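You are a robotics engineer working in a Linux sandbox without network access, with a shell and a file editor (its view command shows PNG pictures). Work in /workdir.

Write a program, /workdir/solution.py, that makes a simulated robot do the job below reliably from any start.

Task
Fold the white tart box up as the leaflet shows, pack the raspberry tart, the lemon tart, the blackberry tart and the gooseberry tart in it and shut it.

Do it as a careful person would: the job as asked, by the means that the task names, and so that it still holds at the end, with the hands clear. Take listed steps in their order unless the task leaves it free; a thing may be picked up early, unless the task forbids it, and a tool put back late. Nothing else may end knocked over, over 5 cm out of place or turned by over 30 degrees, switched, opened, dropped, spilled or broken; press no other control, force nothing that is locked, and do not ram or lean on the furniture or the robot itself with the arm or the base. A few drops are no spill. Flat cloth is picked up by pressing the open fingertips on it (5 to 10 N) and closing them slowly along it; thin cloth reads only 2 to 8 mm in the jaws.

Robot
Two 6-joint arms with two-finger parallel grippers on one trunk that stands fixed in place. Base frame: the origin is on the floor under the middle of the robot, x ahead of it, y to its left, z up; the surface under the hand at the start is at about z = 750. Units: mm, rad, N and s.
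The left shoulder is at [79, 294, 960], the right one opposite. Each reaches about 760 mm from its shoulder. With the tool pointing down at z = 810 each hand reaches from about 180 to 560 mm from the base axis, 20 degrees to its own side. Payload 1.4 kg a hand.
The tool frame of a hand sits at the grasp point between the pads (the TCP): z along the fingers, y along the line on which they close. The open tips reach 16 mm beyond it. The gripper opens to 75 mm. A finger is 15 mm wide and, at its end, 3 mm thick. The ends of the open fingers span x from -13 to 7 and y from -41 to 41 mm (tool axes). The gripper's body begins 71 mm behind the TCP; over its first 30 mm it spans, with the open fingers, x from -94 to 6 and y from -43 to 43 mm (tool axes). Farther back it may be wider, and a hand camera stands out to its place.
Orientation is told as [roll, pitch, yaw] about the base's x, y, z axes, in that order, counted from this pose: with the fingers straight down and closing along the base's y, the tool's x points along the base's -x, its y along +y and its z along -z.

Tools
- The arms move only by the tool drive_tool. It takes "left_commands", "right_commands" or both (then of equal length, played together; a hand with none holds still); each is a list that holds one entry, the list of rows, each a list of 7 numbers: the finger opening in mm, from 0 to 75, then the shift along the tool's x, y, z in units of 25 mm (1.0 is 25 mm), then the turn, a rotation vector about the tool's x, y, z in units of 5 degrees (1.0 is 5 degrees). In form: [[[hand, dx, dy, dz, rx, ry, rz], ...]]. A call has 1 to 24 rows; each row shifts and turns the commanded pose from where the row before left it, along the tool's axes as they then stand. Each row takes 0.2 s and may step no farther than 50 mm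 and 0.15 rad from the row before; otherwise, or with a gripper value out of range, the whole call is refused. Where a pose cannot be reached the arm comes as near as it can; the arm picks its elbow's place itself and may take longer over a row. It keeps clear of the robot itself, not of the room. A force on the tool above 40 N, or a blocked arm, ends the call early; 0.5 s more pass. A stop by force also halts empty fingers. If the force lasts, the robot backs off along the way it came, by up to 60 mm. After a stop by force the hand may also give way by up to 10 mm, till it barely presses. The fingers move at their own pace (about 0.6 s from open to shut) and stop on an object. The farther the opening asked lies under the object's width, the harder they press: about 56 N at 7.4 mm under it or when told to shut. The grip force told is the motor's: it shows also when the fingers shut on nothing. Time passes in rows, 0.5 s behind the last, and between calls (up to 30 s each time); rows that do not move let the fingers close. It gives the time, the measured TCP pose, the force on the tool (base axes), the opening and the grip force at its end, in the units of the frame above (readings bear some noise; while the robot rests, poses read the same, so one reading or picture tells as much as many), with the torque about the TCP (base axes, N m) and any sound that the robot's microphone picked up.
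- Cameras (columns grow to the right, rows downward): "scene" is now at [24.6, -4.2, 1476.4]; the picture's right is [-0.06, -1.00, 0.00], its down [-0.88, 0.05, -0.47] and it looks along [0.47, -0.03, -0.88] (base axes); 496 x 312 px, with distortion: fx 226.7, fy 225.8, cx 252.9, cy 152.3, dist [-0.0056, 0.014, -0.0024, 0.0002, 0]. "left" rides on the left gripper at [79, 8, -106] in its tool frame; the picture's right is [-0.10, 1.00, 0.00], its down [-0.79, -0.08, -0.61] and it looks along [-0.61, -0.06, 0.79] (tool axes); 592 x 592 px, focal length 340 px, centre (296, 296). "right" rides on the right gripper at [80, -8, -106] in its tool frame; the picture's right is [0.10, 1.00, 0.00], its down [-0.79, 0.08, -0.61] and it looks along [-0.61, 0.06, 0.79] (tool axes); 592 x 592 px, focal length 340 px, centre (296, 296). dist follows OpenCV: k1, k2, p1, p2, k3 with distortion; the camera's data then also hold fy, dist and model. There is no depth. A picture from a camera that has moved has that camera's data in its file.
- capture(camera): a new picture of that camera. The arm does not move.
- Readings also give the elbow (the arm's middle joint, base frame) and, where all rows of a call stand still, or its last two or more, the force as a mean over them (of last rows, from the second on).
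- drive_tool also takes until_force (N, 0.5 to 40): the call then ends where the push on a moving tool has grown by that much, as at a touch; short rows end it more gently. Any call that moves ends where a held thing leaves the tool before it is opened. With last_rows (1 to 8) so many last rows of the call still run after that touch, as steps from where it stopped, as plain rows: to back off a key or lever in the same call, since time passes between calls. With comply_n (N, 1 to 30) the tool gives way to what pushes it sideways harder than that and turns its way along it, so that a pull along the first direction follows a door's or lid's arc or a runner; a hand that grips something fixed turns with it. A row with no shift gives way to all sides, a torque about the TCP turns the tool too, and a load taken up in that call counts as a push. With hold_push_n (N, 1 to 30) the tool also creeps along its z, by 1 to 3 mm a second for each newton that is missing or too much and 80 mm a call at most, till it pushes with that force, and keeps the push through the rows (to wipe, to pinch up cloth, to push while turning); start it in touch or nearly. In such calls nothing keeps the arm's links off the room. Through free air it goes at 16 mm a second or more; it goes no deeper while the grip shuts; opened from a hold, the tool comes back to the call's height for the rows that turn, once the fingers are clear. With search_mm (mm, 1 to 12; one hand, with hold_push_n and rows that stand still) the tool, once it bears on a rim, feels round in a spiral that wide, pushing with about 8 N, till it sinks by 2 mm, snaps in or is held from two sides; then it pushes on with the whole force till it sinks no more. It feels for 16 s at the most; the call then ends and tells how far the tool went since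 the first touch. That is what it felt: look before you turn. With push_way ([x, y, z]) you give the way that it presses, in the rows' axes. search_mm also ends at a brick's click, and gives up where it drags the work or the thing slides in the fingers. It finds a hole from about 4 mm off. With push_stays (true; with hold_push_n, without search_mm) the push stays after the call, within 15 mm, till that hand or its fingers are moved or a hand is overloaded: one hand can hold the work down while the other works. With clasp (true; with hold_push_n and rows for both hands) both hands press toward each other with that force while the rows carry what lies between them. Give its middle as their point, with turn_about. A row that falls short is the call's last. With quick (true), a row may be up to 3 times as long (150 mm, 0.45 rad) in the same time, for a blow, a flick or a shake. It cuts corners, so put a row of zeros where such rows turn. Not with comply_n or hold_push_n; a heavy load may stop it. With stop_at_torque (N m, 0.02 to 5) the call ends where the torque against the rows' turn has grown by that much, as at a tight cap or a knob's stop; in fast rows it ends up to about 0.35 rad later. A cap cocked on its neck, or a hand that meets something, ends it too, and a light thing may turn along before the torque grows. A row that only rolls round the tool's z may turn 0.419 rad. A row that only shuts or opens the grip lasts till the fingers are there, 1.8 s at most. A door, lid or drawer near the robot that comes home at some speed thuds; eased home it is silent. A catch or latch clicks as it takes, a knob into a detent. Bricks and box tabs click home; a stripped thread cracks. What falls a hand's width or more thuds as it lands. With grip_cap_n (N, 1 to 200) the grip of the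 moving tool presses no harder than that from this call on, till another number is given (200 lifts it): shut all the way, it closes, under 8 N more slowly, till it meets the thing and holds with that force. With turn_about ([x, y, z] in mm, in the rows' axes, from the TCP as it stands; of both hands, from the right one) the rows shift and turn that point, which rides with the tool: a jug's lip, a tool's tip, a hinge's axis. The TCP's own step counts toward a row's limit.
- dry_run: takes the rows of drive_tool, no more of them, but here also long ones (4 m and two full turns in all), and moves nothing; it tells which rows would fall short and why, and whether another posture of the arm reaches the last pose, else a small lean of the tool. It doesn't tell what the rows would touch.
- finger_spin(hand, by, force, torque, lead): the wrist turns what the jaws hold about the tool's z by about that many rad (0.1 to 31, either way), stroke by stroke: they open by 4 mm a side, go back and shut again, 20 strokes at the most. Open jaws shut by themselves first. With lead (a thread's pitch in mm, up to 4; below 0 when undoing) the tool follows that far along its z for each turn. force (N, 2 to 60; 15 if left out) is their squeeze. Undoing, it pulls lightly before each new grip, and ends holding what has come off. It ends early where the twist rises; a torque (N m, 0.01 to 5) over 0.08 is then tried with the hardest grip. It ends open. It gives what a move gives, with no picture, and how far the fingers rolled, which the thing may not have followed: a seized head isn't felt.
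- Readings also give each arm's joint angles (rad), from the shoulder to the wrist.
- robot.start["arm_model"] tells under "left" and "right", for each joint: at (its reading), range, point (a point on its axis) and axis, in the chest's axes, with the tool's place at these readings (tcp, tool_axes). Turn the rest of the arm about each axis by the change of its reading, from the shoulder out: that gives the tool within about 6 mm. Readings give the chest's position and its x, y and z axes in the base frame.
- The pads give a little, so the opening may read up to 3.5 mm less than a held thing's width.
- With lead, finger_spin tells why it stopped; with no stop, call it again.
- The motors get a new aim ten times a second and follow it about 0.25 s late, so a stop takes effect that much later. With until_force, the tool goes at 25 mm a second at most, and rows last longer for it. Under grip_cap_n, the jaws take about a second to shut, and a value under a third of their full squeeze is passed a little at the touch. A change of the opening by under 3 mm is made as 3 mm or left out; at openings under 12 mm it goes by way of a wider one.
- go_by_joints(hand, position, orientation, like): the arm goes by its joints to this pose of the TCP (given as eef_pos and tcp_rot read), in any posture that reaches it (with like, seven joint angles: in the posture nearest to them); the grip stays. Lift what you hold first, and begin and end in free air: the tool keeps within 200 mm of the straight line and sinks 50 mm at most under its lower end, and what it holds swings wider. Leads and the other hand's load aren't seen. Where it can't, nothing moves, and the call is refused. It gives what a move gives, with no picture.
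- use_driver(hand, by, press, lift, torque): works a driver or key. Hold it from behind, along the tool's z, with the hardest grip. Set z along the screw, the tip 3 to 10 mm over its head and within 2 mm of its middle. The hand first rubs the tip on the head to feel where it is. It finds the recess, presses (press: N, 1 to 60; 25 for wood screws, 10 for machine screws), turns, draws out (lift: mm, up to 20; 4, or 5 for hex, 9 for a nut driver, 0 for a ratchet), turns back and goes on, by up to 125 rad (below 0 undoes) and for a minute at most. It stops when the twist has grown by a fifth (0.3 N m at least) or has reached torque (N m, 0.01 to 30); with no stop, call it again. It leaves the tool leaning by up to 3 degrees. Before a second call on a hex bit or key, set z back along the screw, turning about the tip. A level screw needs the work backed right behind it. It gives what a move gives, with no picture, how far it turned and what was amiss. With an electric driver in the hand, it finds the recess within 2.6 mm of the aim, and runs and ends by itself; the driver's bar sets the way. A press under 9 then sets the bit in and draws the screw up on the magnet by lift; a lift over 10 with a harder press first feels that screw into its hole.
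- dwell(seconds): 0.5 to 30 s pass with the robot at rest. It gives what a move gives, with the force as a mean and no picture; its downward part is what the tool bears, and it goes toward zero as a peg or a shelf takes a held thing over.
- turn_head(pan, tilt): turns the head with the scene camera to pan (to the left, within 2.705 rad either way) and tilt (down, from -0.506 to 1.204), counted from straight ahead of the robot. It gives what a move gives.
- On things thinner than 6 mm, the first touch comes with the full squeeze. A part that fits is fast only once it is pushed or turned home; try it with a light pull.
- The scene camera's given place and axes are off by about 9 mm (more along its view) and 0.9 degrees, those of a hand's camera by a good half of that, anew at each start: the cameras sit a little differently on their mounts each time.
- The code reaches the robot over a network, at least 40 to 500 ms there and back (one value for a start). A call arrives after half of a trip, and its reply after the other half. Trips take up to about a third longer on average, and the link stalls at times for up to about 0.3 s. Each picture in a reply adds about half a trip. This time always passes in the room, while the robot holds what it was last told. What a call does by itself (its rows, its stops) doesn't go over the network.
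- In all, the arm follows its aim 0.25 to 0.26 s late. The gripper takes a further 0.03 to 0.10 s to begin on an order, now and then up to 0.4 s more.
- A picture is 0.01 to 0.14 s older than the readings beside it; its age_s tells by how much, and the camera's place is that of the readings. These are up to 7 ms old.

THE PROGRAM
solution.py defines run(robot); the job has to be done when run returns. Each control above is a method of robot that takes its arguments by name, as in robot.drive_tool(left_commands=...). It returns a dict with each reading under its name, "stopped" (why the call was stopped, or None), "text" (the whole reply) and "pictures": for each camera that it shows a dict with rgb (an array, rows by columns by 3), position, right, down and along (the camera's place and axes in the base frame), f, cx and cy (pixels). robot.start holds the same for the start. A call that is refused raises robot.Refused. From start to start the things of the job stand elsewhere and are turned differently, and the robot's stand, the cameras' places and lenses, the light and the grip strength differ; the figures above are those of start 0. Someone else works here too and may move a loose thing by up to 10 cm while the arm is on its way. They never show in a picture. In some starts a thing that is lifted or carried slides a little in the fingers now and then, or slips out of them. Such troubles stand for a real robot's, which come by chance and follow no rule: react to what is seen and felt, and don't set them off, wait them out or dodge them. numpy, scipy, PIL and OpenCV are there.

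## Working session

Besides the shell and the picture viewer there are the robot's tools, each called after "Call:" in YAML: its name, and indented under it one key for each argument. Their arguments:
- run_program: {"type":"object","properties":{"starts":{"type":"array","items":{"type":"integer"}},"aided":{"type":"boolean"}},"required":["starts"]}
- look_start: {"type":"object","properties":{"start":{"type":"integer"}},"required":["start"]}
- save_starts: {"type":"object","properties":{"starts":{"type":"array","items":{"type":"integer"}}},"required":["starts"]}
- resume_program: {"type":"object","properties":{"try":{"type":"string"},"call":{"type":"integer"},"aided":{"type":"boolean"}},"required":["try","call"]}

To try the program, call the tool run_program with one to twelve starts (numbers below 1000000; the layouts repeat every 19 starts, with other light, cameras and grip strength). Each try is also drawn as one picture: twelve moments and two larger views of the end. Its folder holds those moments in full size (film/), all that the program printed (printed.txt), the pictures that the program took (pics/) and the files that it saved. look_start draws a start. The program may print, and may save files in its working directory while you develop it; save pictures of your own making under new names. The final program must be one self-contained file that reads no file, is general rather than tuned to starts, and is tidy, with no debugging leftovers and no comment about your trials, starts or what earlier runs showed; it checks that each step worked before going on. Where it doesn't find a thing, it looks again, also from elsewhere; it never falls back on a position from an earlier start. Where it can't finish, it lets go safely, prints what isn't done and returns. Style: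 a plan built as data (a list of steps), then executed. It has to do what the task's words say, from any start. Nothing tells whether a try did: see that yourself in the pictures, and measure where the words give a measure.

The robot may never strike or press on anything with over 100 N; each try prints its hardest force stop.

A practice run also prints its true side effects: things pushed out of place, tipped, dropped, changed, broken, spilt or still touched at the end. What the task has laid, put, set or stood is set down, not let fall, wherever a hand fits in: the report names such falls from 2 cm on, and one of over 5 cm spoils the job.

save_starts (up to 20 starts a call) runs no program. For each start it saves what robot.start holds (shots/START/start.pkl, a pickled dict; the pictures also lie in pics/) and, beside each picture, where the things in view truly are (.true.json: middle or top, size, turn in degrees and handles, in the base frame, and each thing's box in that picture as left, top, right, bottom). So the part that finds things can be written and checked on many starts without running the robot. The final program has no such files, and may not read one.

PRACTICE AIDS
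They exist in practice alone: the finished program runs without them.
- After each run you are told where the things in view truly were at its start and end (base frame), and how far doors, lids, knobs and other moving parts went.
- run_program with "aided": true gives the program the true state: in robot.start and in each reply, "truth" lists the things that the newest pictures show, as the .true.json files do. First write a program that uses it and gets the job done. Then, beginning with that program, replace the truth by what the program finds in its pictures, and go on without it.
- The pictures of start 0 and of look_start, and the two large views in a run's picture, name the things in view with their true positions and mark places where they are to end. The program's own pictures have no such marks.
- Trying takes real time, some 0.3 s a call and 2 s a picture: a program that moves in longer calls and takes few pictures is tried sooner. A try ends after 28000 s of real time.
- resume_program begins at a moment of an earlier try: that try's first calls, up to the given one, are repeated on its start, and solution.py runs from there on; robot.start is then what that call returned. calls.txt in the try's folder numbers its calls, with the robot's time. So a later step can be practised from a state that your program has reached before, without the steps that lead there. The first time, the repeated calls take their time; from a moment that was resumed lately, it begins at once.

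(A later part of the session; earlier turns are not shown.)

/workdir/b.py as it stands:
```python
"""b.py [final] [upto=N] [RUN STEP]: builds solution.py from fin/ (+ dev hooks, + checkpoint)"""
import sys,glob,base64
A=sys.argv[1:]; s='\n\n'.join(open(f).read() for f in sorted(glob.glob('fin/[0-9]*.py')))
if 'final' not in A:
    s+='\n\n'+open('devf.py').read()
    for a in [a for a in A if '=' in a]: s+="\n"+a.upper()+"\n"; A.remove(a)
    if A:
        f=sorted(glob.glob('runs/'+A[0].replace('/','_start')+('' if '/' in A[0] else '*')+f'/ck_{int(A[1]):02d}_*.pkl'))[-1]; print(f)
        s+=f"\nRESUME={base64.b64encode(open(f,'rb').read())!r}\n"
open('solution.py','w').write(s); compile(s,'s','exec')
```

```bash
cd /workdir && cat fin/7_holds.py && sed -n 1,126p fin/5_arm.py
```

```text
# ---------------------------------------------------------------- holding and placing the box

GRIP_DEPTH = 27
ON_TABLE = np.array([(x, y, 0) for x, y in oblong(-90, 90, -120, 120)])
BASE = np.array([(x, y, 0) for x, y in oblong(-75, 75, -90, 70)])


class Grip:
    """A hold on a panel's faces: where along its crease, how far from it, the fingers' lean and which way round."""

    def __init__(self, name, along, depth, lean, flip):
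        panel = PANELS[name]
        self.name, self.along, self.depth, self.lean, self.flip = name, along, depth, lean, flip
        self.tip = panel.hinge + panel.axis * along + panel.out * depth
        ahead, across = -panel.out * cos(lean) - panel.axis * sin(lean), EZ * flip
        self.rotation = np.c_[np.cross(across, ahead), across, ahead]

    def on(self, shape, width=0, press=0):
        return Pose(shape.point(self.name, self.tip), shape.places[self.name][0] @ self.rotation, width, -press * EZ)

    def around(self, shape, held, width):
        """Open jaws that stand as for the shape held, but with the panel as it is between them."""
        panel = PANELS[self.name]
        middle = self.tip + panel.out * (panel.length - self.depth) / 2
        return self.on(held, width).but(shift=shape.point(self.name, middle) - held.point(self.name, middle))


def grips(name, alongs, leans, depth=GRIP_DEPTH):
    return [Grip(name, along, depth, lean, flip) for along, lean, flip in product(alongs, leans, (1, -1))]


def blend(first, last, share):
    return Shape({name: first[name] + (last[name] - first[name]) * share for name in PANELS})


def lid_laid_flat(shape):
    return shape.but(dict.fromkeys(HINGES, 0))


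def grip_options(shape, candidates, stages, width, cost=0.0, hand="right"):
    """Ways to take a panel and lead it through the stages; each has the poses to come, to hold and to leave."""
    name = candidates[0].name
    paths = []
    for grip in candidates:
        around = grip.around(shape, stages[0], width)
        paths.append([around.back(55), around] + [grip.on(stage) for stage in stages] + [grip.on(stages[-1], 34).back(45)])
    balls = np.array([[pose.balls() for pose in path] for path in paths])
    coming = np.minimum(shape.gap(balls[:, :2]).min(1), shape.gap((balls[:, 0] + 2 * balls[:, 1]) / 3))
    holding = np.min([stage.gap(balls[:, 2 + i], family(name)) for i, stage in enumerate(stages)], 0)
    return [Option(hand, cost + abs(grip.lean) % 90 / 25 + abs(grip.along) / 40 + max(0, 10 - before) + 2 * max(0, 3 - after),
                   path, (grip, stages))
            for grip, path, before, after in zip(candidates, paths, coming, holding) if before > 2 and after > -3]


def choose(rig, options, places=None):
    if not options:
        raise Trouble("there is no room for the hand")
    return options[rig.worth(places or [rig.box], options).min(0).argmax()]


def take(rig, option):
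    """Takes hold of a panel, and checks that the card is in the jaws."""
    hand, grip, (hover, around, held), planned = option.hand, option.detail[0], option.poses[:3], rig.shape
    rig.travel(hand, hover)
    seen = rig.expect_box(hand)
    rig.arms[hand].offset = rig.arms[hand].offset - rig.box.rotation @ (grip.on(seen).tip - grip.on(planned).tip)
    rig.go(hand, hover, around, speed=10)
    rig.go(hand, around.but(width=20), around.but(width=20), around.toward(held, 0.3).but(width=14),
           around.toward(held, 0.6).but(width=0), held, speed=8, rest=4, cap=200)
    for squeeze in (45, 34):
        if rig.reply[hand + "_gripper_force"] < 30:
            rig.go(hand, held, rest=3, cap=squeeze)
    if not 1.0 < rig.width(hand) < 6.0:
        raise Trouble(f"the {grip.name} is not in the jaws")
    rig.arms[hand].holding = True


def leave(rig, hand, pose, width=40):
    rig.go(hand, pose, speed=15)
    rig.arms[hand].holding = False
    rig.go(hand, pose.but(width=14), pose.but(width=width), pose.but(width=width), pose.but(width=width).back(55), speed=15)


def lead(rig, hand, grip, first, last, step, press=0):
    """Turns the panel in the jaws from one shape of the card to another."""
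    count = int(abs(last[grip.name] - first[grip.name]) / step) + 2
    rig.go(hand, *(grip.on(blend(first, last, share), press=press) for share in np.linspace(0, 1, count)), speed=15)


def between(first, last, share):
    return Frame(*(first.values + (last.values - first.values) * share))


def carry(rig, hand, place):
    """Slides the box to a place by the wall that is in the jaws."""
    if place.distance(rig.box) > 1:
        held = rig.goal(hand).but(push=np.zeros(3))
        path = [held.seen_from(rig.box, between(rig.box, place, share)) for share in np.linspace(0.2, 1, 5)]
        rig.go(hand, *path, speed=12, spin=3, rest=1)
        rig.box = place


def free_space(rig, places, ground):
    """How clear of other things the card lies at each place, and how far these points of it are on the table."""
    points = np.r_[rig.shape.edges()[0][::4], lid_laid_flat(rig.shape).edges()[0][2::4]]
    balls = np.array([np.c_[place.world(points), np.zeros(len(points))] for place in places])
    depth = rig.room.depth[rig.room.cells(np.array([place.world(ground) for place in places]))].min(1)
    return np.min([rig.room.gap(balls) - 8, body_gap(balls), depth], 0)


def best_place(rig, demands, hint, pull=0.02, ground=ON_TABLE):
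    """A place for the box at which each list of options has a good one: where it is, or else near the hint."""
    if not all(demands):
        raise Trouble("there is no room for the hand")
    hint = Frame(*hint)
    places = [Frame(*(hint.values + change))
              for change in product(spread_of(120, 15), spread_of(175, 25), spread_of(40, 8))]
    space = free_space(rig, places, ground)
    losses = pull * np.array([place.distance(hint) for place in places]) + np.interp(space, (-100, 0, 12), (336, 12, 0))

    def worth(place):
        worths = [rig.worth([place], options).max() for options in demands]
        return min(worths) + 0.1 * (np.mean(worths) - min(worths))

    def scraping(place):
        on_the_way = free_space(rig, [between(rig.box, place, share) for share in np.linspace(0, 1, 9)], ground)
        return 3 * max(0, min(on_the_way[0], on_the_way[-1], 6) - on_the_way.min())

    bound = min(AT_EASE - min(option.cost for option in options) for options in demands)
    off_table = max(0, -rig.room.depth[rig.room.cells(rig.box.world(ground))].min())
    best, top = rig.box, worth(rig.box) - pull * rig.box.distance(hint) - 3 * off_table + 5
    for i in np.argsort(losses)[:1500]:
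        if bound - losses[i] <= top:
            break
        if (score := worth(places[i]) - losses[i]) > top and (score := score - scraping(places[i])) > top:
            best, top = places[i], score
    return best


def side_options(rig, sides, leans=range(-40, 41, 20)):
    """Ways to take the box by a side wall that stands."""
    depth, options = GRIP_DEPTH + 8 * bool(rig.packed), []
    for side in sides:
        if rig.shape[side] > 30:
            options += grip_options(rig.shape, grips(side, (-45, -20, 0, 20, 45), leans, depth),
                                    [rig.shape.but({side: 90})], 56, abs(rig.shape[side] - 90) / 10)
    return options


def let_side_go(rig, hand, grip):
    """Opens the jaws on a side wall while they follow it to where it springs."""
    if rig.shape[grip.name] > 70:
        rig.shape = rig.shape.but({grip.name: 88})
        return leave(rig, hand, grip.on(rig.shape))
    rig.arms[hand].holding = False
    held, around = rig.goal(hand), grip.around(rig.shape, rig.shape.but({grip.name: 90}), 50)
    rig.go(hand, *(held.toward(around, share).but(width=width) for share, width in ((0.3, 0), (0.6, 6), (0.9, 10), (1, 14))),
           around, around, around.back(45), speed=15)


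def bring(rig, place):
    """Moves the box to a place, with a new hold on the way if need be."""
    for _ in range(3):
        if place.distance(rig.box) < 20:
            return
        options = side_options(rig, SIDES)
        options += [option._replace(hand="left", cost=option.cost + 6) for option in options]
        for share in (1, 0.65, 0.35):
            goal = between(rig.box, place, share)
            option = choose(rig, options, [rig.box, goal])
            if rig.comfort([rig.box, goal], [option]).min() > 4:
                break
        rig.park(OTHER[option.hand])
        take(rig, option)
        carry(rig, option.hand, goal)
        let_side_go(rig, option.hand, option.detail[0])
        rig.inspect({})


def arrange(rig, demands, hint, pull=0.02, ground=ON_TABLE):
    bring(rig, best_place(rig, demands, hint, pull, ground))


def take_side_to(rig, options, hint, pull=0.02):
    """Takes a side wall and slides the box by it to where the option goes well; gives that option."""
    place = best_place(rig, [options], hint, pull)
    there = rig.worth([place], options)[0]
    here = rig.worth([rig.box], [option._replace(poses=option.poses[:3]) for option in options])[0]
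    if np.minimum(here, there).max() < min(there.max() - 4, 8):
        bring(rig, place)
        here = rig.worth([rig.box], [option._replace(poses=option.poses[:3]) for option in options])[0]
    option = options[np.minimum(here, there).argmax()]
    rig.park(OTHER[option.hand])
    take(rig, option)
    carry(rig, option.hand, place)
    return option


def beside(rig, options, busy, part=slice(None), place=None):
    """The options, burdened by how near they come to the other arm while that goes through the option busy."""
    theirs = rig.arm_balls(busy, place).reshape(-1, 4)
    return [option._replace(cost=option.cost + max(0, 45 - gap_between(rig.arm_balls(option, place)[part], theirs).min()))
            for option in options]


def pin(rig, option, force):
    """Holds the card down with the finger tips."""
    hover, spot = option.poses
    if np.linalg.norm(rig.goal(option.hand).tip - spot.tip) > 12 or not rig.goal(option.hand).push.any():
        unpin(rig, option.hand)
        rig.travel(option.hand, hover)
        rig.go(option.hand, spot.but(shift=15 * EZ), speed=15)
        rig.go(option.hand, spot, spot.but(push=-force * EZ), speed=6, rest=1)


def unpin(rig, hand, lift=45):
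    if rig.goal(hand).push.any():
        pose = rig.goal(hand).but(push=np.zeros(3))
        rig.go(hand, pose, pose.but(shift=lift * EZ), speed=12)
# ---------------------------------------------------------------- the arms


class Arm:
    """One arm: its command, and the errors between what its motors read and where it truly is."""

    # Joint offsets, sag of three joints per N m, turn and shift of the camera on its mount.
    PRIOR = np.r_[np.zeros(6), 0.0012, 0.0016, 0.0065, np.zeros(6)]
    SPREAD = np.r_[np.full(6, 0.035), 0.0007, 0.0007, 0.002, np.full(3, 0.007), np.full(3, 4.0)]
    TIP_CORNER = np.array([5.9, 1.7, 15.7])

    def __init__(self, start, hand):
        self.hand, self.chain, self.errors = hand, Chain(start, hand), self.PRIOR.copy()
        (position, rotation), (eye, axes) = read_pose(start, hand), View(start["pictures"][hand]).pose
        self.mount = rotation.T @ (eye - position), rotation.T @ axes
        self.sightings, self.tips = [], None
        self.offset, self.cap, self.holding = np.zeros(3), 200, False
        self.take_over(start, start[hand + "_width"])

    def take_over(self, reply, width):
        """Goes on from where the hand is."""
        self.q = self.sent = self.joints(reply)
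        self.lead, self.trim, self.goal = np.zeros(6), np.zeros(3), self.pose_at(self.q, width)

    def joints(self, reply):
        q = np.array(reply[self.hand + "_joint angles"])[Chain.JOINTS]
        exact = self.chain.inverse(*read_pose(reply, self.hand), q)
        return q if exact is None else exact

    def bend(self, weight, errors):
        return errors[:6] + np.r_[0, errors[6:9], 0, 0] * weight

    def true_pose(self, q):
        return self.chain.forward(q + self.bend(self.chain.weight(q), self.errors))[:2]

    def pose_at(self, q, width):
        position, rotation = self.true_pose(q)
        return Pose(WORLD.local(position + rotation @ TIP), rotation, width)

    def camera_on(self, position, rotation, errors):
        return position + rotation @ (self.mount[0] + errors[12:]), rotation @ self.mount[1] @ turn(errors[9:12])

    def solve(self, pose, q=None):
        """The motor angles (near q) that truly put the finger tips at this pose, or None."""
        position = WORLD.world(pose.tip) - pose.rotation @ TIP
        first = self.chain.postures(position, pose.rotation) if q is None else q + self.errors[:6]
        true = self.chain.inverse(position, pose.rotation, first)
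        return None if true is None else true - self.bend(self.chain.weight(true - self.errors[:6]), self.errors)

    def balls(self, q, width):
        """The hand, wrist and forearm (the last seven) as balls in the base frame, for one posture or many."""
        position, rotation, points, _ = self.chain.forward(q + self.errors[:6])
        hand = hand_balls(width)
        shares = np.linspace(0, 1, 7)[:, None]
        centres = np.concatenate([hand[:, :3] @ np.swapaxes(rotation, -1, -2) + position[..., None, :],
                                  points[..., 4:5, :], points[..., 3:5, :].mean(-2, keepdims=True),
                                  points[..., 2:3, :] * shares + points[..., 3:4, :] * (1 - shares)], -2)
        radii = np.broadcast_to(np.r_[hand[:, 3], np.full(9, 42.0)][:, None], centres.shape[:-1] + (1,))
        return np.concatenate([centres, radii], -1)

    def cover(self, q, width):
        """Balls that cover all of the arm in a picture."""
        points = self.chain.forward(q + self.errors[:6])[2]
        links = np.r_[np.linspace(points[1], points[2], 8), np.linspace(points[2], points[3], 10)]
        return np.r_[self.balls(q, width) + [0, 0, 0, 9], np.c_[links, np.r_[np.full(8, 70), np.linspace(75, 52, 10)]]]

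    def rows_for(self, poses):
        """For each pose of the base frame the row of drive_tool and the arm's state after it."""
        q, lead, sent, rows = self.q, self.lead, self.sent, []
        for pose in poses:
            before, q = q, self.solve(pose.but(shift=self.trim), q)
            if q is None:
                raise Trouble(f"the {self.hand} hand cannot reach far enough")
            lead = np.clip(lead + 2 * (q - before), -Chain.FRICTION, Chain.FRICTION)
            command = q + lead + self.chain.effort(q, pose.push) * (Chain.GIVE + Chain.HIDDEN_GIVE)
            command = np.clip(command, self.chain.limits[:, 0] + 0.035, self.chain.limits[:, 1] - 0.035)
            step = self.chain.step(sent, command)
            count = int(max(np.linalg.norm(step[:3]) / 46, np.linalg.norm(step[3:]) / 0.143)) + 1
            for part in np.linspace(sent, command, count + 1)[1:]:
                row = np.r_[np.clip(pose.width, 0, 75), self.chain.step(sent, part) / np.repeat([25, np.radians(5)], 3)]
                rows.append((row.tolist(), (q, lead, part, pose)))
                sent = part
        return rows

    def add_sighting(self, q, fit):
        covariance = fit.covariance[3:, 3:] + np.diag(np.repeat([0.003, 0.8], 3) ** 2)
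        whiten = np.linalg.inv(np.linalg.cholesky(covariance))
        self.sightings.append((q, self.chain.weight(q), fit.box, *fit.pose, whiten))

    def misfits(self, errors, box):
        """All sightings of the flat blank and of the finger tips against the model, in standard deviations."""
        parts = [(errors - self.PRIOR) / self.SPREAD]
        for q, weight, seen, eye, axes, whiten in self.sightings:
            position, rotation = self.camera_on(*self.chain.forward(q + self.bend(weight, errors))[:2], errors)
            rotation = seen.rotation @ box.rotation.T @ rotation
            parts.append(whiten @ np.r_[rotvec(rotation @ axes.T), seen.world(box.local(position)) - eye])
        if self.tips:
            lens, pixels, width = self.tips
            corners = np.array([(self.TIP_CORNER + EY * width / 2) * [1, side, 1] for side in (-1, 1)])
            parts.append((project(corners, self.camera_on(np.zeros(3), np.eye(3), errors), *lens) - pixels).ravel())
        return np.concatenate(parts)


def fit_errors(arms, guess):
    """Fits both arms' errors and the blank's place to all sightings; gives that place."""
    spread = np.array([10.0, 10.0, 1.7])

    def misfits(x):
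        parts = [arm.misfits(errors, Frame(*x[30:])) for arm, errors in zip(arms, x[:30].reshape(2, -1))]
        return np.concatenate(parts + [(x[30:] - guess.values) / spread])

    first = np.concatenate([arm.errors for arm in arms] + [guess.values])
    scale = np.r_[Arm.SPREAD, Arm.SPREAD, spread]
    x = least_squares(misfits, first, x_scale=scale, loss="soft_l1", f_scale=2.0, max_nfev=20).x
    for arm, errors in zip(arms, x[:30].reshape(2, -1)):
        arm.errors = errors
        arm.goal = arm.pose_at(arm.q, arm.goal.width)
    return Frame(*x[30:])


def body_gap(balls):
    """How far balls are from the robot's platform and from the arms' feet."""
    x, y, z, radius = np.moveaxis(balls, -1, 0)
    platform = np.hypot(np.maximum(x - 146, 0), np.maximum(z - 835, 0))
    foot = np.hypot(np.maximum(np.hypot(x - 60, np.abs(y) - 300) - 40, 0), np.maximum(z - 990, 0))
    return (np.minimum(platform, foot) - radius).min(-1)
```

```bash
cd /workdir && python3 b.py tries=99 && rm -rf fin_128 && cp -r fin fin_128 && df -h /workdir | tail -1
```

```text
/dev/vda        252G  7.4G   74G  10% /
```

Call:
run_program:
  starts: [57,58,60,61,62,63,66,68,70,71,73,74]
  aided: true

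```text
start 57: the program ran to its end; ended at 1506 s after 541 calls; force stops 1, the hardest at 40 N; side effects: none; picture: runs/128_start57/film.png
truly, at the start (base frame, mm): white tart box middle [444.0, -156.0, 751.0], turned 166.0 degrees; raspberry tart middle [341.0, 183.0, 763.0], turned -32.0 degrees; white tart box inside top [444.0, -158.0, 753.0], turned 166.0 degrees; lemon tart middle [415.0, 138.0, 763.0], turned -32.0 degrees; blackberry tart middle [386.0, 256.0, 763.0], turned -32.0 degrees; gooseberry tart middle [460.0, 211.0, 763.0], turned -32.0 degrees; white tart box right side middle [336.0, -129.0, 751.0], turned to 0.0 degrees (shut 90.0, open 0.0); white tart box right front ear middle [365.0, -16.0, 751.0], turned to -0.0 degrees (shut 90.0, open 0.0); white tart box right back ear middle [309.0, -242.0, 751.0], turned to 0.0 degrees (shut 90.0, open 0.0); white tart box front wall middle [472.0, -44.0, 751.0], turned to -0.0 degrees (shut 90.0, open 0.0); white tart box wall top middle [479.0, -17.0, 751.0], turned to -0.0 degrees (shut 90.0, open 0.0); white tart box inner wall middle [486.0, 10.0, 751.0], turned to 0.0 degrees (shut 90.0, open 0.0); white tart box back wall middle [416.0, -269.0, 751.0], turned to -0.0 degrees (shut 90.0, open 0.0); white tart box right lid wing middle [290.0, -356.0, 751.0], turned to 0.0 degrees (shut 90.0, open 0.0); small baking sheet middle [401.0, 197.0, 755.0], turned -32.0 degrees; white tart box left side middle [552.0, -183.0, 751.0], turned to 0.0 degrees (shut 90.0, open 0.0)
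truly, at the end (base frame, mm): white tart box middle [401.0, -100.0, 751.0], turned 170.0 degrees; raspberry tart middle [431.0, -147.0, 762.0], turned 1.0 degrees; white tart box inside top [401.0, -101.0, 753.0], turned 170.0 degrees; lemon tart middle [361.0, -130.0, 762.0], turned -50.0 degrees; blackberry tart middle [435.0, -68.0, 762.0], turned -16.0 degrees; gooseberry tart middle [372.0, -66.0, 762.0], turned -103.0 degrees; white tart box right back ear middle [328.0, -177.0, 776.0], turned to 89.5 degrees (shut 90.0, open 0.0); white tart box back wall middle [385.0, -191.0, 776.0], turned to 87.6 degrees (shut 90.0, open 0.0); small baking sheet middle [399.0, 199.0, 755.0], turned -31.0 degrees; white tart box left back ear middle [443.0, -197.0, 775.0], turned to 89.5 degrees (shut 90.0, open 0.0); white tart box right lid wing middle [321.0, -90.0, 778.0], turned to 95.6 degrees (shut 90.0, open 0.0); white tart box lid middle [400.0, -107.0, 797.0], turned to 94.6 degrees (shut 90.0, open 0.0); white tart box right side middle [316.0, -85.0, 776.0], turned to 90.7 degrees (shut 90.0, open 0.0); white tart box left lid wing middle [478.0, -118.0, 778.0], turned to 99.5 degrees (shut 90.0, open 0.0); white tart box left side middle [485.0, -115.0, 776.0], turned to 91.4 degrees (shut 90.0, open 0.0); white tart box wall top middle [416.0, -13.0, 801.0], turned to 80.0 degrees (shut 90.0, open 0.0)
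truly, parts that move: white tart box right side turns from 90 (shut) to 0 (open) degrees: 0 at the start, 0 to 148.5 on the way, 90.7 at the end; white tart box right front ear turns from 90 (shut) to 0 (open) degrees: -0 at the start, -29.2 to 139.7 on the way, 89.6 at the end; white tart box right back ear turns from 90 (shut) to 0 (open) degrees: 0 at the start, -29.8 to 148.5 on the way, 89.5 at the end; white tart box front wall turns from 90 (shut) to 0 (open) degrees: -0 at the start, -2.2 to 90.6 on the way, 89.5 at the end; white tart box wall top turns from 90 (shut) to 0 (open) degrees: -0 at the start, -0.1 to 112.2 on the way, 80 at the end; white tart box inner wall turns from 90 (shut) to 0 (open) degrees: 0 at the start, 0 to 108.6 on the way, 99 at the end; white tart box back wall turns from 90 (shut) to 0 (open) degrees: -0 at the start, -2.1 to 90.5 on the way, 87.6 at the end; white tart box right lid wing turns from 90 (shut) to 0 (open) degrees: 0 at the start, 0 to 160.3 on the way, 95.6 at the end
stand the other side up: stopped in row 3 (right hand): the force on the tool passed its limit at 40 N (the readings are from after the stop); the commanded pose is now the measured one
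pack the gooseberry tart: the gooseberry tart is not in the jaws
The box is folded, packed and shut.

start 58: the program ran to its end; ended at 1853 s after 650 calls; force stops 3, the hardest at 40 N; side effects: tart lemon broken; tart blackberry broken; picture: runs/128_start58/film.png
truly, at the start (base frame, mm): white tart box middle [386.0, -235.0, 751.0], turned -152.0 degrees; raspberry tart middle [450.0, 44.0, 763.0], turned 65.0 degrees; white tart box inside top [387.0, -237.0, 753.0], turned -152.0 degrees; lemon tart middle [486.0, 122.0, 763.0], turned 65.0 degrees; blackberry tart middle [372.0, 80.0, 763.0], turned 65.0 degrees; gooseberry tart middle [408.0, 158.0, 763.0], turned 65.0 degrees; white tart box front wall middle [331.0, -133.0, 751.0], turned to -0.0 degrees (shut 90.0, open 0.0); white tart box wall top middle [318.0, -108.0, 751.0], turned to -0.0 degrees (shut 90.0, open 0.0); white tart box right side middle [288.0, -288.0, 751.0], turned to 0.0 degrees (shut 90.0, open 0.0); white tart box right front ear middle [233.0, -184.0, 751.0], turned to -0.0 degrees (shut 90.0, open 0.0); white tart box inner wall middle [305.0, -84.0, 751.0], turned to 0.0 degrees (shut 90.0, open 0.0); white tart box left side middle [484.0, -183.0, 751.0], turned to 0.0 degrees (shut 90.0, open 0.0); white tart box left front ear middle [429.0, -79.0, 751.0], turned to -0.0 degrees (shut 90.0, open 0.0); white tart box back wall middle [441.0, -338.0, 751.0], turned to -0.0 degrees (shut 90.0, open 0.0); white tart box right back ear middle [343.0, -390.0, 751.0], turned to 0.0 degrees (shut 90.0, open 0.0); white tart box left back ear middle [539.0, -285.0, 751.0], turned to 0.0 degrees (shut 90.0, open 0.0)
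truly, at the end (base frame, mm): white tart box middle [376.0, -123.0, 751.0], turned 176.0 degrees; white tart box right back ear middle [311.0, -208.0, 776.0], turned to 89.5 degrees (shut 90.0, open 0.0); white tart box back wall middle [370.0, -216.0, 776.0], turned to 87.6 degrees (shut 90.0, open 0.0); white tart box right lid wing middle [296.0, -123.0, 778.0], turned to 96.3 degrees (shut 90.0, open 0.0); white tart box right side middle [290.0, -118.0, 776.0], turned to 90.4 degrees (shut 90.0, open 0.0); white tart box lid middle [375.0, -130.0, 797.0], turned to 94.6 degrees (shut 90.0, open 0.0); small baking sheet middle [429.0, 101.0, 755.0], turned 65.0 degrees; white tart box left side middle [462.0, -129.0, 776.0], turned to 90.3 degrees (shut 90.0, open 0.0); white tart box right front ear middle [324.0, -32.0, 776.0], turned to 89.6 degrees (shut 90.0, open 0.0); white tart box wall top middle [381.0, -35.0, 801.0], turned to 80.4 degrees (shut 90.0, open 0.0); white tart box lid flap middle [381.0, -43.0, 774.0], turned to 85.2 degrees (shut 90.0, open 0.0); white tart box inner wall middle [381.0, -39.0, 777.0], turned to 98.6 degrees (shut 90.0, open 0.0); white tart box front wall middle [382.0, -32.0, 776.0], turned to 89.5 degrees (shut 90.0, open 0.0)
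truly, parts that move: white tart box front wall turns from 90 (shut) to 0 (open) degrees: -0 at the start, -2.2 to 90.6 on the way, 89.5 at the end; white tart box wall top turns from 90 (shut) to 0 (open) degrees: -0 at the start, -0.2 to 111.9 on the way, 80.4 at the end; white tart box right side turns from 90 (shut) to 0 (open) degrees: 0 at the start, 0 to 150.5 on the way, 90.4 at the end; white tart box right front ear turns from 90 (shut) to 0 (open) degrees: -0 at the start, -37.7 to 138.3 on the way, 89.6 at the end; white tart box inner wall turns from 90 (shut) to 0 (open) degrees: 0 at the start, 0 to 108.7 on the way, 98.6 at the end; white tart box left side turns from 90 (shut) to 0 (open) degrees: 0 at the start, 0 to 149.8 on the way, 90.3 at the end; white tart box left front ear turns from 90 (shut) to 0 (open) degrees: -0 at the start, -35 to 126.1 on the way, 89.6 at the end; white tart box back wall turns from 90 (shut) to 0 (open) degrees: -0 at the start, -2.1 to 90.5 on the way, 87.6 at the end
stand one side up: stopped in row 21 (right hand): the force on the tool passed its limit at 40 N (the readings are from after the stop); the commanded pose is now the measured one
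stand one side up: stopped in row 24 (right hand): the force on the tool passed its limit at 40 N (the readings are from after the stop); the commanded pose is now the measured one
stand the other side up: stopped in row 3 (right hand): the force on the tool passed its limit at 40 N (the readings are from after the stop); the commanded pose is now the measured one
pack the blackberry tart: the blackberry tart is not in the jaws
pack the blackberry tart: the blackberry tart has moved
The box is folded, packed and shut.

start 60: the program ran to its end; ended at 1033 s after 375 calls; force stops 2, the hardest at 48 N; side effects: none; picture: runs/128_start60/film.png
truly, at the start (base frame, mm): white tart box middle [463.0, -73.0, 751.0], turned 161.0 degrees; raspberry tart middle [415.0, 320.0, 763.0], turned -170.0 degrees; white tart box inside top [463.0, -75.0, 753.0], turned 161.0 degrees; lemon tart middle [331.0, 304.0, 763.0], turned -170.0 degrees; blackberry tart middle [431.0, 235.0, 763.0], turned -170.0 degrees; gooseberry tart middle [346.0, 219.0, 763.0], turned -170.0 degrees; white tart box right side middle [359.0, -36.0, 751.0], turned to 0.0 degrees (shut 90.0, open 0.0); white tart box right back ear middle [320.0, -146.0, 751.0], turned to 0.0 degrees (shut 90.0, open 0.0); small baking sheet middle [381.0, 270.0, 755.0], turned -170.0 degrees; white tart box right front ear middle [398.0, 74.0, 751.0], turned to -0.0 degrees (shut 90.0, open 0.0); white tart box back wall middle [425.0, -183.0, 751.0], turned to -0.0 degrees (shut 90.0, open 0.0); white tart box right lid wing middle [291.0, -257.0, 751.0], turned to 0.0 degrees (shut 90.0, open 0.0); white tart box front wall middle [502.0, 36.0, 751.0], turned to -0.0 degrees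 (shut 90.0, open 0.0); white tart box wall top middle [511.0, 63.0, 751.0], turned to -0.0 degrees (shut 90.0, open 0.0); white tart box inner wall middle [521.0, 88.0, 751.0], turned to 0.0 degrees (shut 90.0, open 0.0); white tart box lid middle [388.0, -288.0, 751.0], turned to 0.0 degrees (shut 90.0, open 0.0)
truly, at the end (base frame, mm): white tart box middle [382.0, -198.0, 751.0], turned 171.0 degrees; raspberry tart middle [415.0, 320.0, 763.0], turned -170.0 degrees; white tart box inside top [382.0, -200.0, 753.0], turned 171.0 degrees; lemon tart middle [331.0, 304.0, 763.0], turned -170.0 degrees; blackberry tart middle [431.0, 235.0, 763.0], turned -170.0 degrees; gooseberry tart middle [346.0, 219.0, 763.0], turned -170.0 degrees; white tart box right lid wing middle [246.0, -410.0, 752.0], turned to 0.0 degrees (shut 90.0, open 0.0); white tart box right back ear middle [309.0, -277.0, 777.0], turned to 87.6 degrees (shut 90.0, open 0.0); white tart box lid middle [346.0, -423.0, 752.0], turned to 0.0 degrees (shut 90.0, open 0.0); white tart box back wall middle [364.0, -313.0, 752.0], turned to 0.0 degrees (shut 90.0, open 0.0); white tart box lid flap middle [330.0, -528.0, 752.0], turned to -0.3 degrees (shut 90.0, open 0.0); white tart box left back ear middle [427.0, -296.0, 776.0], turned to 88.1 degrees (shut 90.0, open 0.0); white tart box right side middle [296.0, -185.0, 776.0], turned to 87.1 degrees (shut 90.0, open 0.0); small baking sheet middle [381.0, 270.0, 755.0], turned -170.0 degrees; white tart box left lid wing middle [446.0, -442.0, 752.0], turned to 0.6 degrees (shut 90.0, open 0.0); white tart box left side middle [468.0, -212.0, 776.0], turned to 89.0 degrees (shut 90.0, open 0.0)
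truly, parts that move: white tart box right side turns from 90 (shut) to 0 (open) degrees: 0 at the start, 0 to 147.6 on the way, 87.1 at the end; white tart box right back ear turns from 90 (shut) to 0 (open) degrees: 0 at the start, -27.8 to 148.7 on the way, 87.6 at the end; white tart box right front ear turns from 90 (shut) to 0 (open) degrees: -0 at the start, -27.7 to 139.4 on the way, 82.2 at the end; white tart box back wall turns from 90 (shut) to 0 (open) degrees: -0 at the start, -2.1 to 1.3 on the way, 0 at the end; white tart box right lid wing turns from 90 (shut) to 0 (open) degrees: 0 at the start, 0 to 0.1 on the way, 0 at the end; white tart box front wall turns from 90 (shut) to 0 (open) degrees: -0 at the start, -3.2 to 90.7 on the way, 12.8 at the end; white tart box wall top turns from 90 (shut) to 0 (open) degrees: -0 at the start, -0.2 to 60.5 on the way, 26.7 at the end; white tart box inner wall turns from 90 (shut) to 0 (open) degrees: 0 at the start, 0 to 121.4 on the way, 59.9 at the end
lock the inner wall: the tabs have not both clicked
lock the inner wall: the tabs have not both clicked
lock the inner wall: stopped in row 8 (left hand): the force on the tool passed its limit at 48 N (the readings are from after the stop); the commanded pose is now the measured one
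lock the inner wall: stopped in row 8 (left hand): the force on the tool passed its limit at 47 N (the readings are from after the stop); the commanded pose is now the measured one
lock the inner wall: the tabs have not both clicked
Not done: lock the inner wall; raise the back wall; start the near wing; bend the far wing; bend the near wing; press the near wing in; press the far wing in; fold the flap in; set the box ready; pack the raspberry tart; pack the lemon tart; pack the blackberry tart; pack the gooseberry tart; see that all four are in; shut the lid

start 61: the program ran to its end; ended at 1655 s after 587 calls; force stops 1, the hardest at 41 N; side effects: none; picture: runs/128_start61/film.png
truly, at the start (base frame, mm): white tart box middle [391.0, -58.0, 751.0], turned -170.0 degrees; raspberry tart middle [521.0, 241.0, 763.0], turned 82.0 degrees; white tart box inside top [391.0, -60.0, 753.0], turned -170.0 degrees; lemon tart middle [533.0, 326.0, 763.0], turned 82.0 degrees; blackberry tart middle [436.0, 253.0, 763.0], turned 82.0 degrees; gooseberry tart middle [447.0, 338.0, 763.0], turned 82.0 degrees; white tart box right front ear middle [261.0, 38.0, 751.0], turned to -0.0 degrees (shut 90.0, open 0.0); white tart box right side middle [282.0, -77.0, 751.0], turned to 0.0 degrees (shut 90.0, open 0.0); white tart box front wall middle [371.0, 57.0, 751.0], turned to -0.0 degrees (shut 90.0, open 0.0); white tart box wall top middle [366.0, 84.0, 751.0], turned to -0.0 degrees (shut 90.0, open 0.0); white tart box inner wall middle [361.0, 111.0, 751.0], turned to 0.0 degrees (shut 90.0, open 0.0); white tart box right back ear middle [302.0, -191.0, 751.0], turned to 0.0 degrees (shut 90.0, open 0.0); white tart box back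 wall middle [411.0, -172.0, 751.0], turned to -0.0 degrees (shut 90.0, open 0.0); white tart box left front ear middle [480.0, 77.0, 751.0], turned to -0.0 degrees (shut 90.0, open 0.0); white tart box left side middle [500.0, -38.0, 751.0], turned to 0.0 degrees (shut 90.0, open 0.0); white tart box left back ear middle [521.0, -152.0, 751.0], turned to 0.0 degrees (shut 90.0, open 0.0)
truly, at the end (base frame, mm): white tart box middle [415.0, -110.0, 751.0], turned 168.0 degrees; raspberry tart middle [441.0, -156.0, 762.0], turned 83.0 degrees; white tart box inside top [415.0, -112.0, 753.0], turned 168.0 degrees; lemon tart middle [379.0, -147.0, 762.0], turned 83.0 degrees; blackberry tart middle [452.0, -82.0, 762.0], turned 67.0 degrees; gooseberry tart middle [390.0, -73.0, 762.0], turned 84.0 degrees; white tart box right back ear middle [339.0, -184.0, 776.0], turned to 89.5 degrees (shut 90.0, open 0.0); white tart box back wall middle [396.0, -201.0, 776.0], turned to 87.6 degrees (shut 90.0, open 0.0); white tart box left back ear middle [454.0, -209.0, 776.0], turned to 89.5 degrees (shut 90.0, open 0.0); small baking sheet middle [484.0, 290.0, 755.0], turned 82.0 degrees; white tart box right lid wing middle [336.0, -98.0, 779.0], turned to 97.3 degrees (shut 90.0, open 0.0); white tart box lid middle [413.0, -117.0, 798.0], turned to 94.1 degrees (shut 90.0, open 0.0); white tart box right side middle [331.0, -92.0, 776.0], turned to 90.4 degrees (shut 90.0, open 0.0); white tart box left lid wing middle [491.0, -131.0, 779.0], turned to 99.5 degrees (shut 90.0, open 0.0); white tart box left side middle [499.0, -128.0, 776.0], turned to 90.4 degrees (shut 90.0, open 0.0); white tart box wall top middle [433.0, -24.0, 801.0], turned to 80.3 degrees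 (shut 90.0, open 0.0)
truly, parts that move: white tart box right front ear turns from 90 (shut) to 0 (open) degrees: -0 at the start, -27.8 to 139 on the way, 89.6 at the end; white tart box right side turns from 90 (shut) to 0 (open) degrees: 0 at the start, 0 to 147.9 on the way, 90.4 at the end; white tart box front wall turns from 90 (shut) to 0 (open) degrees: -0 at the start, -2.7 to 90.5 on the way, 89.5 at the end; white tart box wall top turns from 90 (shut) to 0 (open) degrees: -0 at the start, -0.2 to 110.8 on the way, 80.3 at the end; white tart box inner wall turns from 90 (shut) to 0 (open) degrees: 0 at the start, 0 to 110.5 on the way, 98.8 at the end; white tart box right back ear turns from 90 (shut) to 0 (open) degrees: 0 at the start, -27.8 to 148.4 on the way, 89.5 at the end; white tart box back wall turns from 90 (shut) to 0 (open) degrees: -0 at the start, -3.1 to 90.5 on the way, 87.6 at the end; white tart box left front ear turns from 90 (shut) to 0 (open) degrees: -0 at the start, -42.1 to 141.6 on the way, 89.6 at the end
stand the other side up: stopped in row 6 (right hand): the force on the tool passed its limit at 41 N (the readings are from after the stop); the commanded pose is now the measured one
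pack the gooseberry tart: the gooseberry tart has moved
The box is folded, packed and shut.

start 62: the program ran to its end; ended at 1703 s after 563 calls; force stops 0; side effects: none; picture: runs/128_start62/film.png
truly, at the start (base frame, mm): white tart box middle [442.0, -164.0, 751.0], turned 163.0 degrees; raspberry tart middle [537.0, 98.0, 763.0], turned 66.0 degrees; white tart box inside top [442.0, -166.0, 753.0], turned 163.0 degrees; lemon tart middle [571.0, 177.0, 763.0], turned 66.0 degrees; blackberry tart middle [458.0, 132.0, 763.0], turned 66.0 degrees; gooseberry tart middle [492.0, 211.0, 763.0], turned 66.0 degrees; white tart box right side middle [336.0, -132.0, 751.0], turned to 0.0 degrees (shut 90.0, open 0.0); white tart box right back ear middle [302.0, -242.0, 751.0], turned to 0.0 degrees (shut 90.0, open 0.0); small baking sheet middle [515.0, 155.0, 755.0], turned 66.0 degrees; white tart box right front ear middle [371.0, -19.0, 751.0], turned to -0.0 degrees (shut 90.0, open 0.0); white tart box back wall middle [408.0, -275.0, 751.0], turned to -0.0 degrees (shut 90.0, open 0.0); white tart box front wall middle [477.0, -53.0, 751.0], turned to -0.0 degrees (shut 90.0, open 0.0); white tart box inner wall middle [493.0, 0.0, 751.0], turned to 0.0 degrees (shut 90.0, open 0.0); white tart box right lid wing middle [278.0, -355.0, 751.0], turned to 0.0 degrees (shut 90.0, open 0.0); white tart box wall top middle [485.0, -26.0, 751.0], turned to -0.0 degrees (shut 90.0, open 0.0); white tart box lid middle [375.0, -381.0, 751.0], turned to 0.0 degrees (shut 90.0, open 0.0)
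truly, at the end (base frame, mm): white tart box middle [419.0, -137.0, 751.0], turned 178.0 degrees; raspberry tart middle [456.0, -182.0, 762.0], turned 84.0 degrees; white tart box inside top [419.0, -139.0, 753.0], turned 178.0 degrees; lemon tart middle [388.0, -180.0, 762.0], turned 99.0 degrees; blackberry tart middle [453.0, -100.0, 762.0], turned 69.0 degrees; gooseberry tart middle [386.0, -104.0, 762.0], turned -8.0 degrees; white tart box right back ear middle [357.0, -224.0, 776.0], turned to 89.6 degrees (shut 90.0, open 0.0); white tart box back wall middle [416.0, -230.0, 776.0], turned to 87.6 degrees (shut 90.0, open 0.0); white tart box right lid wing middle [340.0, -139.0, 779.0], turned to 97.9 degrees (shut 90.0, open 0.0); white tart box right side middle [333.0, -135.0, 776.0], turned to 89.4 degrees (shut 90.0, open 0.0); white tart box left back ear middle [475.0, -228.0, 776.0], turned to 89.5 degrees (shut 90.0, open 0.0); white tart box lid middle [419.0, -145.0, 799.0], turned to 93.7 degrees (shut 90.0, open 0.0); white tart box left lid wing middle [498.0, -144.0, 780.0], turned to 99.1 degrees (shut 90.0, open 0.0); white tart box left side middle [506.0, -140.0, 776.0], turned to 90.4 degrees (shut 90.0, open 0.0); white tart box right front ear middle [365.0, -47.0, 776.0], turned to 89.6 degrees (shut 90.0, open 0.0); white tart box wall top middle [422.0, -49.0, 801.0], turned to 80.3 degrees (shut 90.0, open 0.0)
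truly, parts that move: white tart box right side turns from 90 (shut) to 0 (open) degrees: 0 at the start, 0 to 147.9 on the way, 89.4 at the end; white tart box right back ear turns from 90 (shut) to 0 (open) degrees: 0 at the start, -27.8 to 148.5 on the way, 89.6 at the end; white tart box right front ear turns from 90 (shut) to 0 (open) degrees: -0 at the start, -27.8 to 138.7 on the way, 89.6 at the end; white tart box back wall turns from 90 (shut) to 0 (open) degrees: -0 at the start, -2.2 to 90.5 on the way, 87.6 at the end; white tart box front wall turns from 90 (shut) to 0 (open) degrees: -0 at the start, -2.1 to 90.6 on the way, 89.5 at the end; white tart box inner wall turns from 90 (shut) to 0 (open) degrees: 0 at the start, 0 to 107.4 on the way, 98.8 at the end; white tart box right lid wing turns from 90 (shut) to 0 (open) degrees: 0 at the start, -1.5 to 165.1 on the way, 97.9 at the end; white tart box wall top turns from 90 (shut) to 0 (open) degrees: -0 at the start, -0.2 to 98.3 on the way, 80.3 at the end
The box is folded, packed and shut.

start 63: the program ran to its end; ended at 1419 s after 513 calls; force stops 0; side effects: none; picture: runs/128_start63/film.png
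truly, at the start (base frame, mm): white tart box middle [445.0, -288.0, 751.0], turned 155.0 degrees; raspberry tart middle [396.0, 62.0, 763.0], turned -78.0 degrees; white tart box inside top [444.0, -290.0, 753.0], turned 155.0 degrees; lemon tart middle [414.0, -23.0, 763.0], turned -78.0 degrees; blackberry tart middle [480.0, 79.0, 763.0], turned -78.0 degrees; gooseberry tart middle [498.0, -5.0, 763.0], turned -78.0 degrees; white tart box right side middle [344.0, -241.0, 751.0], turned to 0.0 degrees (shut 90.0, open 0.0); white tart box right back ear middle [295.0, -346.0, 751.0], turned to 0.0 degrees (shut 90.0, open 0.0); white tart box right front ear middle [394.0, -135.0, 751.0], turned to -0.0 degrees (shut 90.0, open 0.0); white tart box back wall middle [396.0, -394.0, 751.0], turned to -0.0 degrees (shut 90.0, open 0.0); white tart box front wall middle [494.0, -183.0, 751.0], turned to -0.0 degrees (shut 90.0, open 0.0); white tart box wall top middle [506.0, -157.0, 751.0], turned to -0.0 degrees (shut 90.0, open 0.0); white tart box right lid wing middle [256.0, -454.0, 751.0], turned to 0.0 degrees (shut 90.0, open 0.0); white tart box inner wall middle [517.0, -133.0, 751.0], turned to 0.0 degrees (shut 90.0, open 0.0); white tart box left side middle [546.0, -335.0, 751.0], turned to 0.0 degrees (shut 90.0, open 0.0); white tart box lid middle [349.0, -494.0, 751.0], turned to 0.0 degrees (shut 90.0, open 0.0)
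truly, at the end (base frame, mm): white tart box middle [392.0, -217.0, 751.0], turned 173.0 degrees; white tart box inside top [392.0, -219.0, 753.0], turned 173.0 degrees; lemon tart middle [358.0, -251.0, 762.0], turned -76.0 degrees; gooseberry tart middle [362.0, -183.0, 762.0], turned -108.0 degrees; white tart box right back ear middle [323.0, -298.0, 775.0], turned to 89.5 degrees (shut 90.0, open 0.0); white tart box back wall middle [380.0, -309.0, 776.0], turned to 87.5 degrees (shut 90.0, open 0.0); white tart box right lid wing middle [312.0, -211.0, 779.0], turned to 95.8 degrees (shut 90.0, open 0.0); white tart box right side middle [307.0, -206.0, 776.0], turned to 91.2 degrees (shut 90.0, open 0.0); white tart box lid middle [391.0, -224.0, 798.0], turned to 93.8 degrees (shut 90.0, open 0.0); white tart box left back ear middle [439.0, -312.0, 776.0], turned to 89.5 degrees (shut 90.0, open 0.0); white tart box left lid wing middle [471.0, -232.0, 779.0], turned to 97.4 degrees (shut 90.0, open 0.0); white tart box left side middle [478.0, -228.0, 776.0], turned to 90.9 degrees (shut 90.0, open 0.0); white tart box right front ear middle [347.0, -122.0, 775.0], turned to 89.6 degrees (shut 90.0, open 0.0); white tart box wall top middle [403.0, -129.0, 801.0], turned to 80.8 degrees (shut 90.0, open 0.0); white tart box lid flap middle [402.0, -138.0, 776.0], turned to 86.0 degrees (shut 90.0, open 0.0); white tart box inner wall middle [403.0, -133.0, 777.0], turned to 98.3 degrees (shut 90.0, open 0.0)
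truly, parts that move: white tart box right side turns from 90 (shut) to 0 (open) degrees: 0 at the start, 0 to 148.6 on the way, 91.2 at the end; white tart box right back ear turns from 90 (shut) to 0 (open) degrees: 0 at the start, -29.9 to 148.9 on the way, 89.5 at the end; white tart box right front ear turns from 90 (shut) to 0 (open) degrees: -0 at the start, -29.3 to 139 on the way, 89.6 at the end; white tart box back wall turns from 90 (shut) to 0 (open) degrees: -0 at the start, -2.1 to 91.3 on the way, 87.5 at the end; white tart box front wall turns from 90 (shut) to 0 (open) degrees: -0 at the start, -3.3 to 90.5 on the way, 89.5 at the end; white tart box wall top turns from 90 (shut) to 0 (open) degrees: -0 at the start, -0.2 to 107.4 on the way, 80.8 at the end; white tart box right lid wing turns from 90 (shut) to 0 (open) degrees: 0 at the start, 0 to 169.1 on the way, 95.8 at the end; white tart box inner wall turns from 90 (shut) to 0 (open) degrees: 0 at the start, 0 to 109.1 on the way, 98.3 at the end
The box is folded, packed and shut.

start 66: the program ran to its end; ended at 1540 s after 539 calls; force stops 0; side effects: none; picture: runs/128_start66/film.png
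truly, at the start (base frame, mm): white tart box middle [456.0, -169.0, 751.0], turned -167.0 degrees; raspberry tart middle [505.0, 133.0, 763.0], turned 88.0 degrees; white tart box inside top [456.0, -171.0, 753.0], turned -167.0 degrees; lemon tart middle [508.0, 219.0, 763.0], turned 88.0 degrees; blackberry tart middle [419.0, 136.0, 763.0], turned 88.0 degrees; gooseberry tart middle [422.0, 222.0, 763.0], turned 88.0 degrees; white tart box right front ear middle [321.0, -80.0, 751.0], turned to -0.0 degrees (shut 90.0, open 0.0); white tart box right side middle [348.0, -195.0, 751.0], turned to 0.0 degrees (shut 90.0, open 0.0); white tart box front wall middle [429.0, -56.0, 751.0], turned to -0.0 degrees (shut 90.0, open 0.0); white tart box wall top middle [423.0, -29.0, 751.0], turned to -0.0 degrees (shut 90.0, open 0.0); white tart box inner wall middle [417.0, -2.0, 751.0], turned to 0.0 degrees (shut 90.0, open 0.0); white tart box right back ear middle [374.0, -307.0, 751.0], turned to 0.0 degrees (shut 90.0, open 0.0); white tart box left front ear middle [537.0, -29.0, 751.0], turned to -0.0 degrees (shut 90.0, open 0.0); white tart box back wall middle [482.0, -282.0, 751.0], turned to -0.0 degrees (shut 90.0, open 0.0); white tart box left side middle [564.0, -144.0, 751.0], turned to 0.0 degrees (shut 90.0, open 0.0); small baking sheet middle [463.0, 177.0, 755.0], turned 88.0 degrees
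truly, at the end (base frame, mm): white tart box middle [353.0, -66.0, 751.0], turned -175.0 degrees; raspberry tart middle [393.0, -102.0, 762.0], turned 106.0 degrees; white tart box inside top [353.0, -68.0, 753.0], turned -175.0 degrees; lemon tart middle [322.0, -101.0, 762.0], turned 90.0 degrees; blackberry tart middle [381.0, -29.0, 762.0], turned 90.0 degrees; gooseberry tart middle [317.0, -37.0, 762.0], turned 91.0 degrees; white tart box right back ear middle [302.0, -160.0, 776.0], turned to 89.4 degrees (shut 90.0, open 0.0); white tart box back wall middle [361.0, -159.0, 776.0], turned to 87.6 degrees (shut 90.0, open 0.0); small baking sheet middle [459.0, 186.0, 755.0], turned 91.0 degrees; white tart box left back ear middle [419.0, -149.0, 776.0], turned to 89.4 degrees (shut 90.0, open 0.0); white tart box right lid wing middle [274.0, -78.0, 778.0], turned to 97.9 degrees (shut 90.0, open 0.0); white tart box right side middle [267.0, -74.0, 776.0], turned to 90.0 degrees (shut 90.0, open 0.0); white tart box lid middle [353.0, -73.0, 797.0], turned to 94.6 degrees (shut 90.0, open 0.0); white tart box wall top middle [345.0, 22.0, 801.0], turned to 80.7 degrees (shut 90.0, open 0.0); white tart box right front ear middle [288.0, 17.0, 776.0], turned to 89.6 degrees (shut 90.0, open 0.0); white tart box front wall middle [344.0, 25.0, 776.0], turned to 89.5 degrees (shut 90.0, open 0.0)
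truly, parts that move: white tart box right front ear turns from 90 (shut) to 0 (open) degrees: -0 at the start, -27.8 to 139.6 on the way, 89.6 at the end; white tart box right side turns from 90 (shut) to 0 (open) degrees: 0 at the start, 0 to 148.2 on the way, 90 at the end; white tart box front wall turns from 90 (shut) to 0 (open) degrees: -0 at the start, -1.4 to 90.5 on the way, 89.5 at the end; white tart box wall top turns from 90 (shut) to 0 (open) degrees: -0 at the start, -0.2 to 111.6 on the way, 80.7 at the end; white tart box inner wall turns from 90 (shut) to 0 (open) degrees: 0 at the start, 0 to 110.4 on the way, 99 at the end; white tart box right back ear turns from 90 (shut) to 0 (open) degrees: 0 at the start, -28.3 to 149.7 on the way, 89.4 at the end; white tart box left front ear turns from 90 (shut) to 0 (open) degrees: -0 at the start, -36.1 to 140.9 on the way, 89.6 at the end; white tart box back wall turns from 90 (shut) to 0 (open) degrees: -0 at the start, -2.1 to 90.5 on the way, 87.6 at the end
fold the flap in: the box is not where it should be
The box is folded, packed and shut.

start 68: the program ran to its end; ended at 1480 s after 563 calls; force stops 0; side effects: none; picture: runs/128_start68/film.png
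truly, at the start (base frame, mm): white tart box middle [360.0, -307.0, 751.0], turned 162.0 degrees; raspberry tart middle [509.0, 110.0, 763.0], turned -177.0 degrees; white tart box inside top [360.0, -309.0, 753.0], turned 162.0 degrees; lemon tart middle [423.0, 105.0, 763.0], turned -177.0 degrees; blackberry tart middle [513.0, 24.0, 763.0], turned -177.0 degrees; gooseberry tart middle [427.0, 19.0, 763.0], turned -177.0 degrees; white tart box right side middle [255.0, -273.0, 751.0], turned to 0.0 degrees (shut 90.0, open 0.0); white tart box right front ear middle [291.0, -161.0, 751.0], turned to -0.0 degrees (shut 90.0, open 0.0); white tart box front wall middle [396.0, -196.0, 751.0], turned to -0.0 degrees (shut 90.0, open 0.0); white tart box wall top middle [404.0, -170.0, 751.0], turned to -0.0 degrees (shut 90.0, open 0.0); white tart box inner wall middle [413.0, -144.0, 751.0], turned to 0.0 degrees (shut 90.0, open 0.0); white tart box right back ear middle [220.0, -383.0, 751.0], turned to 0.0 degrees (shut 90.0, open 0.0); white tart box left side middle [466.0, -341.0, 751.0], turned to 0.0 degrees (shut 90.0, open 0.0); white tart box left front ear middle [502.0, -229.0, 751.0], turned to -0.0 degrees (shut 90.0, open 0.0); white tart box back wall middle [325.0, -418.0, 751.0], turned to -0.0 degrees (shut 90.0, open 0.0); white tart box left back ear middle [431.0, -451.0, 751.0], turned to 0.0 degrees (shut 90.0, open 0.0)
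truly, at the end (base frame, mm): white tart box middle [414.0, -189.0, 751.0], turned 171.0 degrees; raspberry tart middle [441.0, -227.0, 762.0], turned 76.0 degrees; white tart box inside top [413.0, -191.0, 753.0], turned 171.0 degrees; gooseberry tart middle [388.0, -153.0, 762.0], turned 167.0 degrees; white tart box right back ear middle [342.0, -267.0, 775.0], turned to 89.5 degrees (shut 90.0, open 0.0); white tart box back wall middle [399.0, -280.0, 776.0], turned to 87.6 degrees (shut 90.0, open 0.0); white tart box right lid wing middle [335.0, -181.0, 779.0], turned to 98.4 degrees (shut 90.0, open 0.0); white tart box right side middle [329.0, -176.0, 776.0], turned to 91.3 degrees (shut 90.0, open 0.0); white tart box lid middle [413.0, -196.0, 798.0], turned to 94.2 degrees (shut 90.0, open 0.0); white tart box left side middle [499.0, -202.0, 776.0], turned to 90.9 degrees (shut 90.0, open 0.0); white tart box right front ear middle [371.0, -93.0, 775.0], turned to 89.6 degrees (shut 90.0, open 0.0); white tart box wall top middle [427.0, -101.0, 801.0], turned to 80.3 degrees (shut 90.0, open 0.0); white tart box lid flap middle [426.0, -110.0, 775.0], turned to 85.5 degrees (shut 90.0, open 0.0); white tart box inner wall middle [427.0, -105.0, 777.0], turned to 98.7 degrees (shut 90.0, open 0.0); white tart box front wall middle [428.0, -98.0, 776.0], turned to 89.5 degrees (shut 90.0, open 0.0); white tart box left front ear middle [484.0, -110.0, 776.0], turned to 89.6 degrees (shut 90.0, open 0.0)
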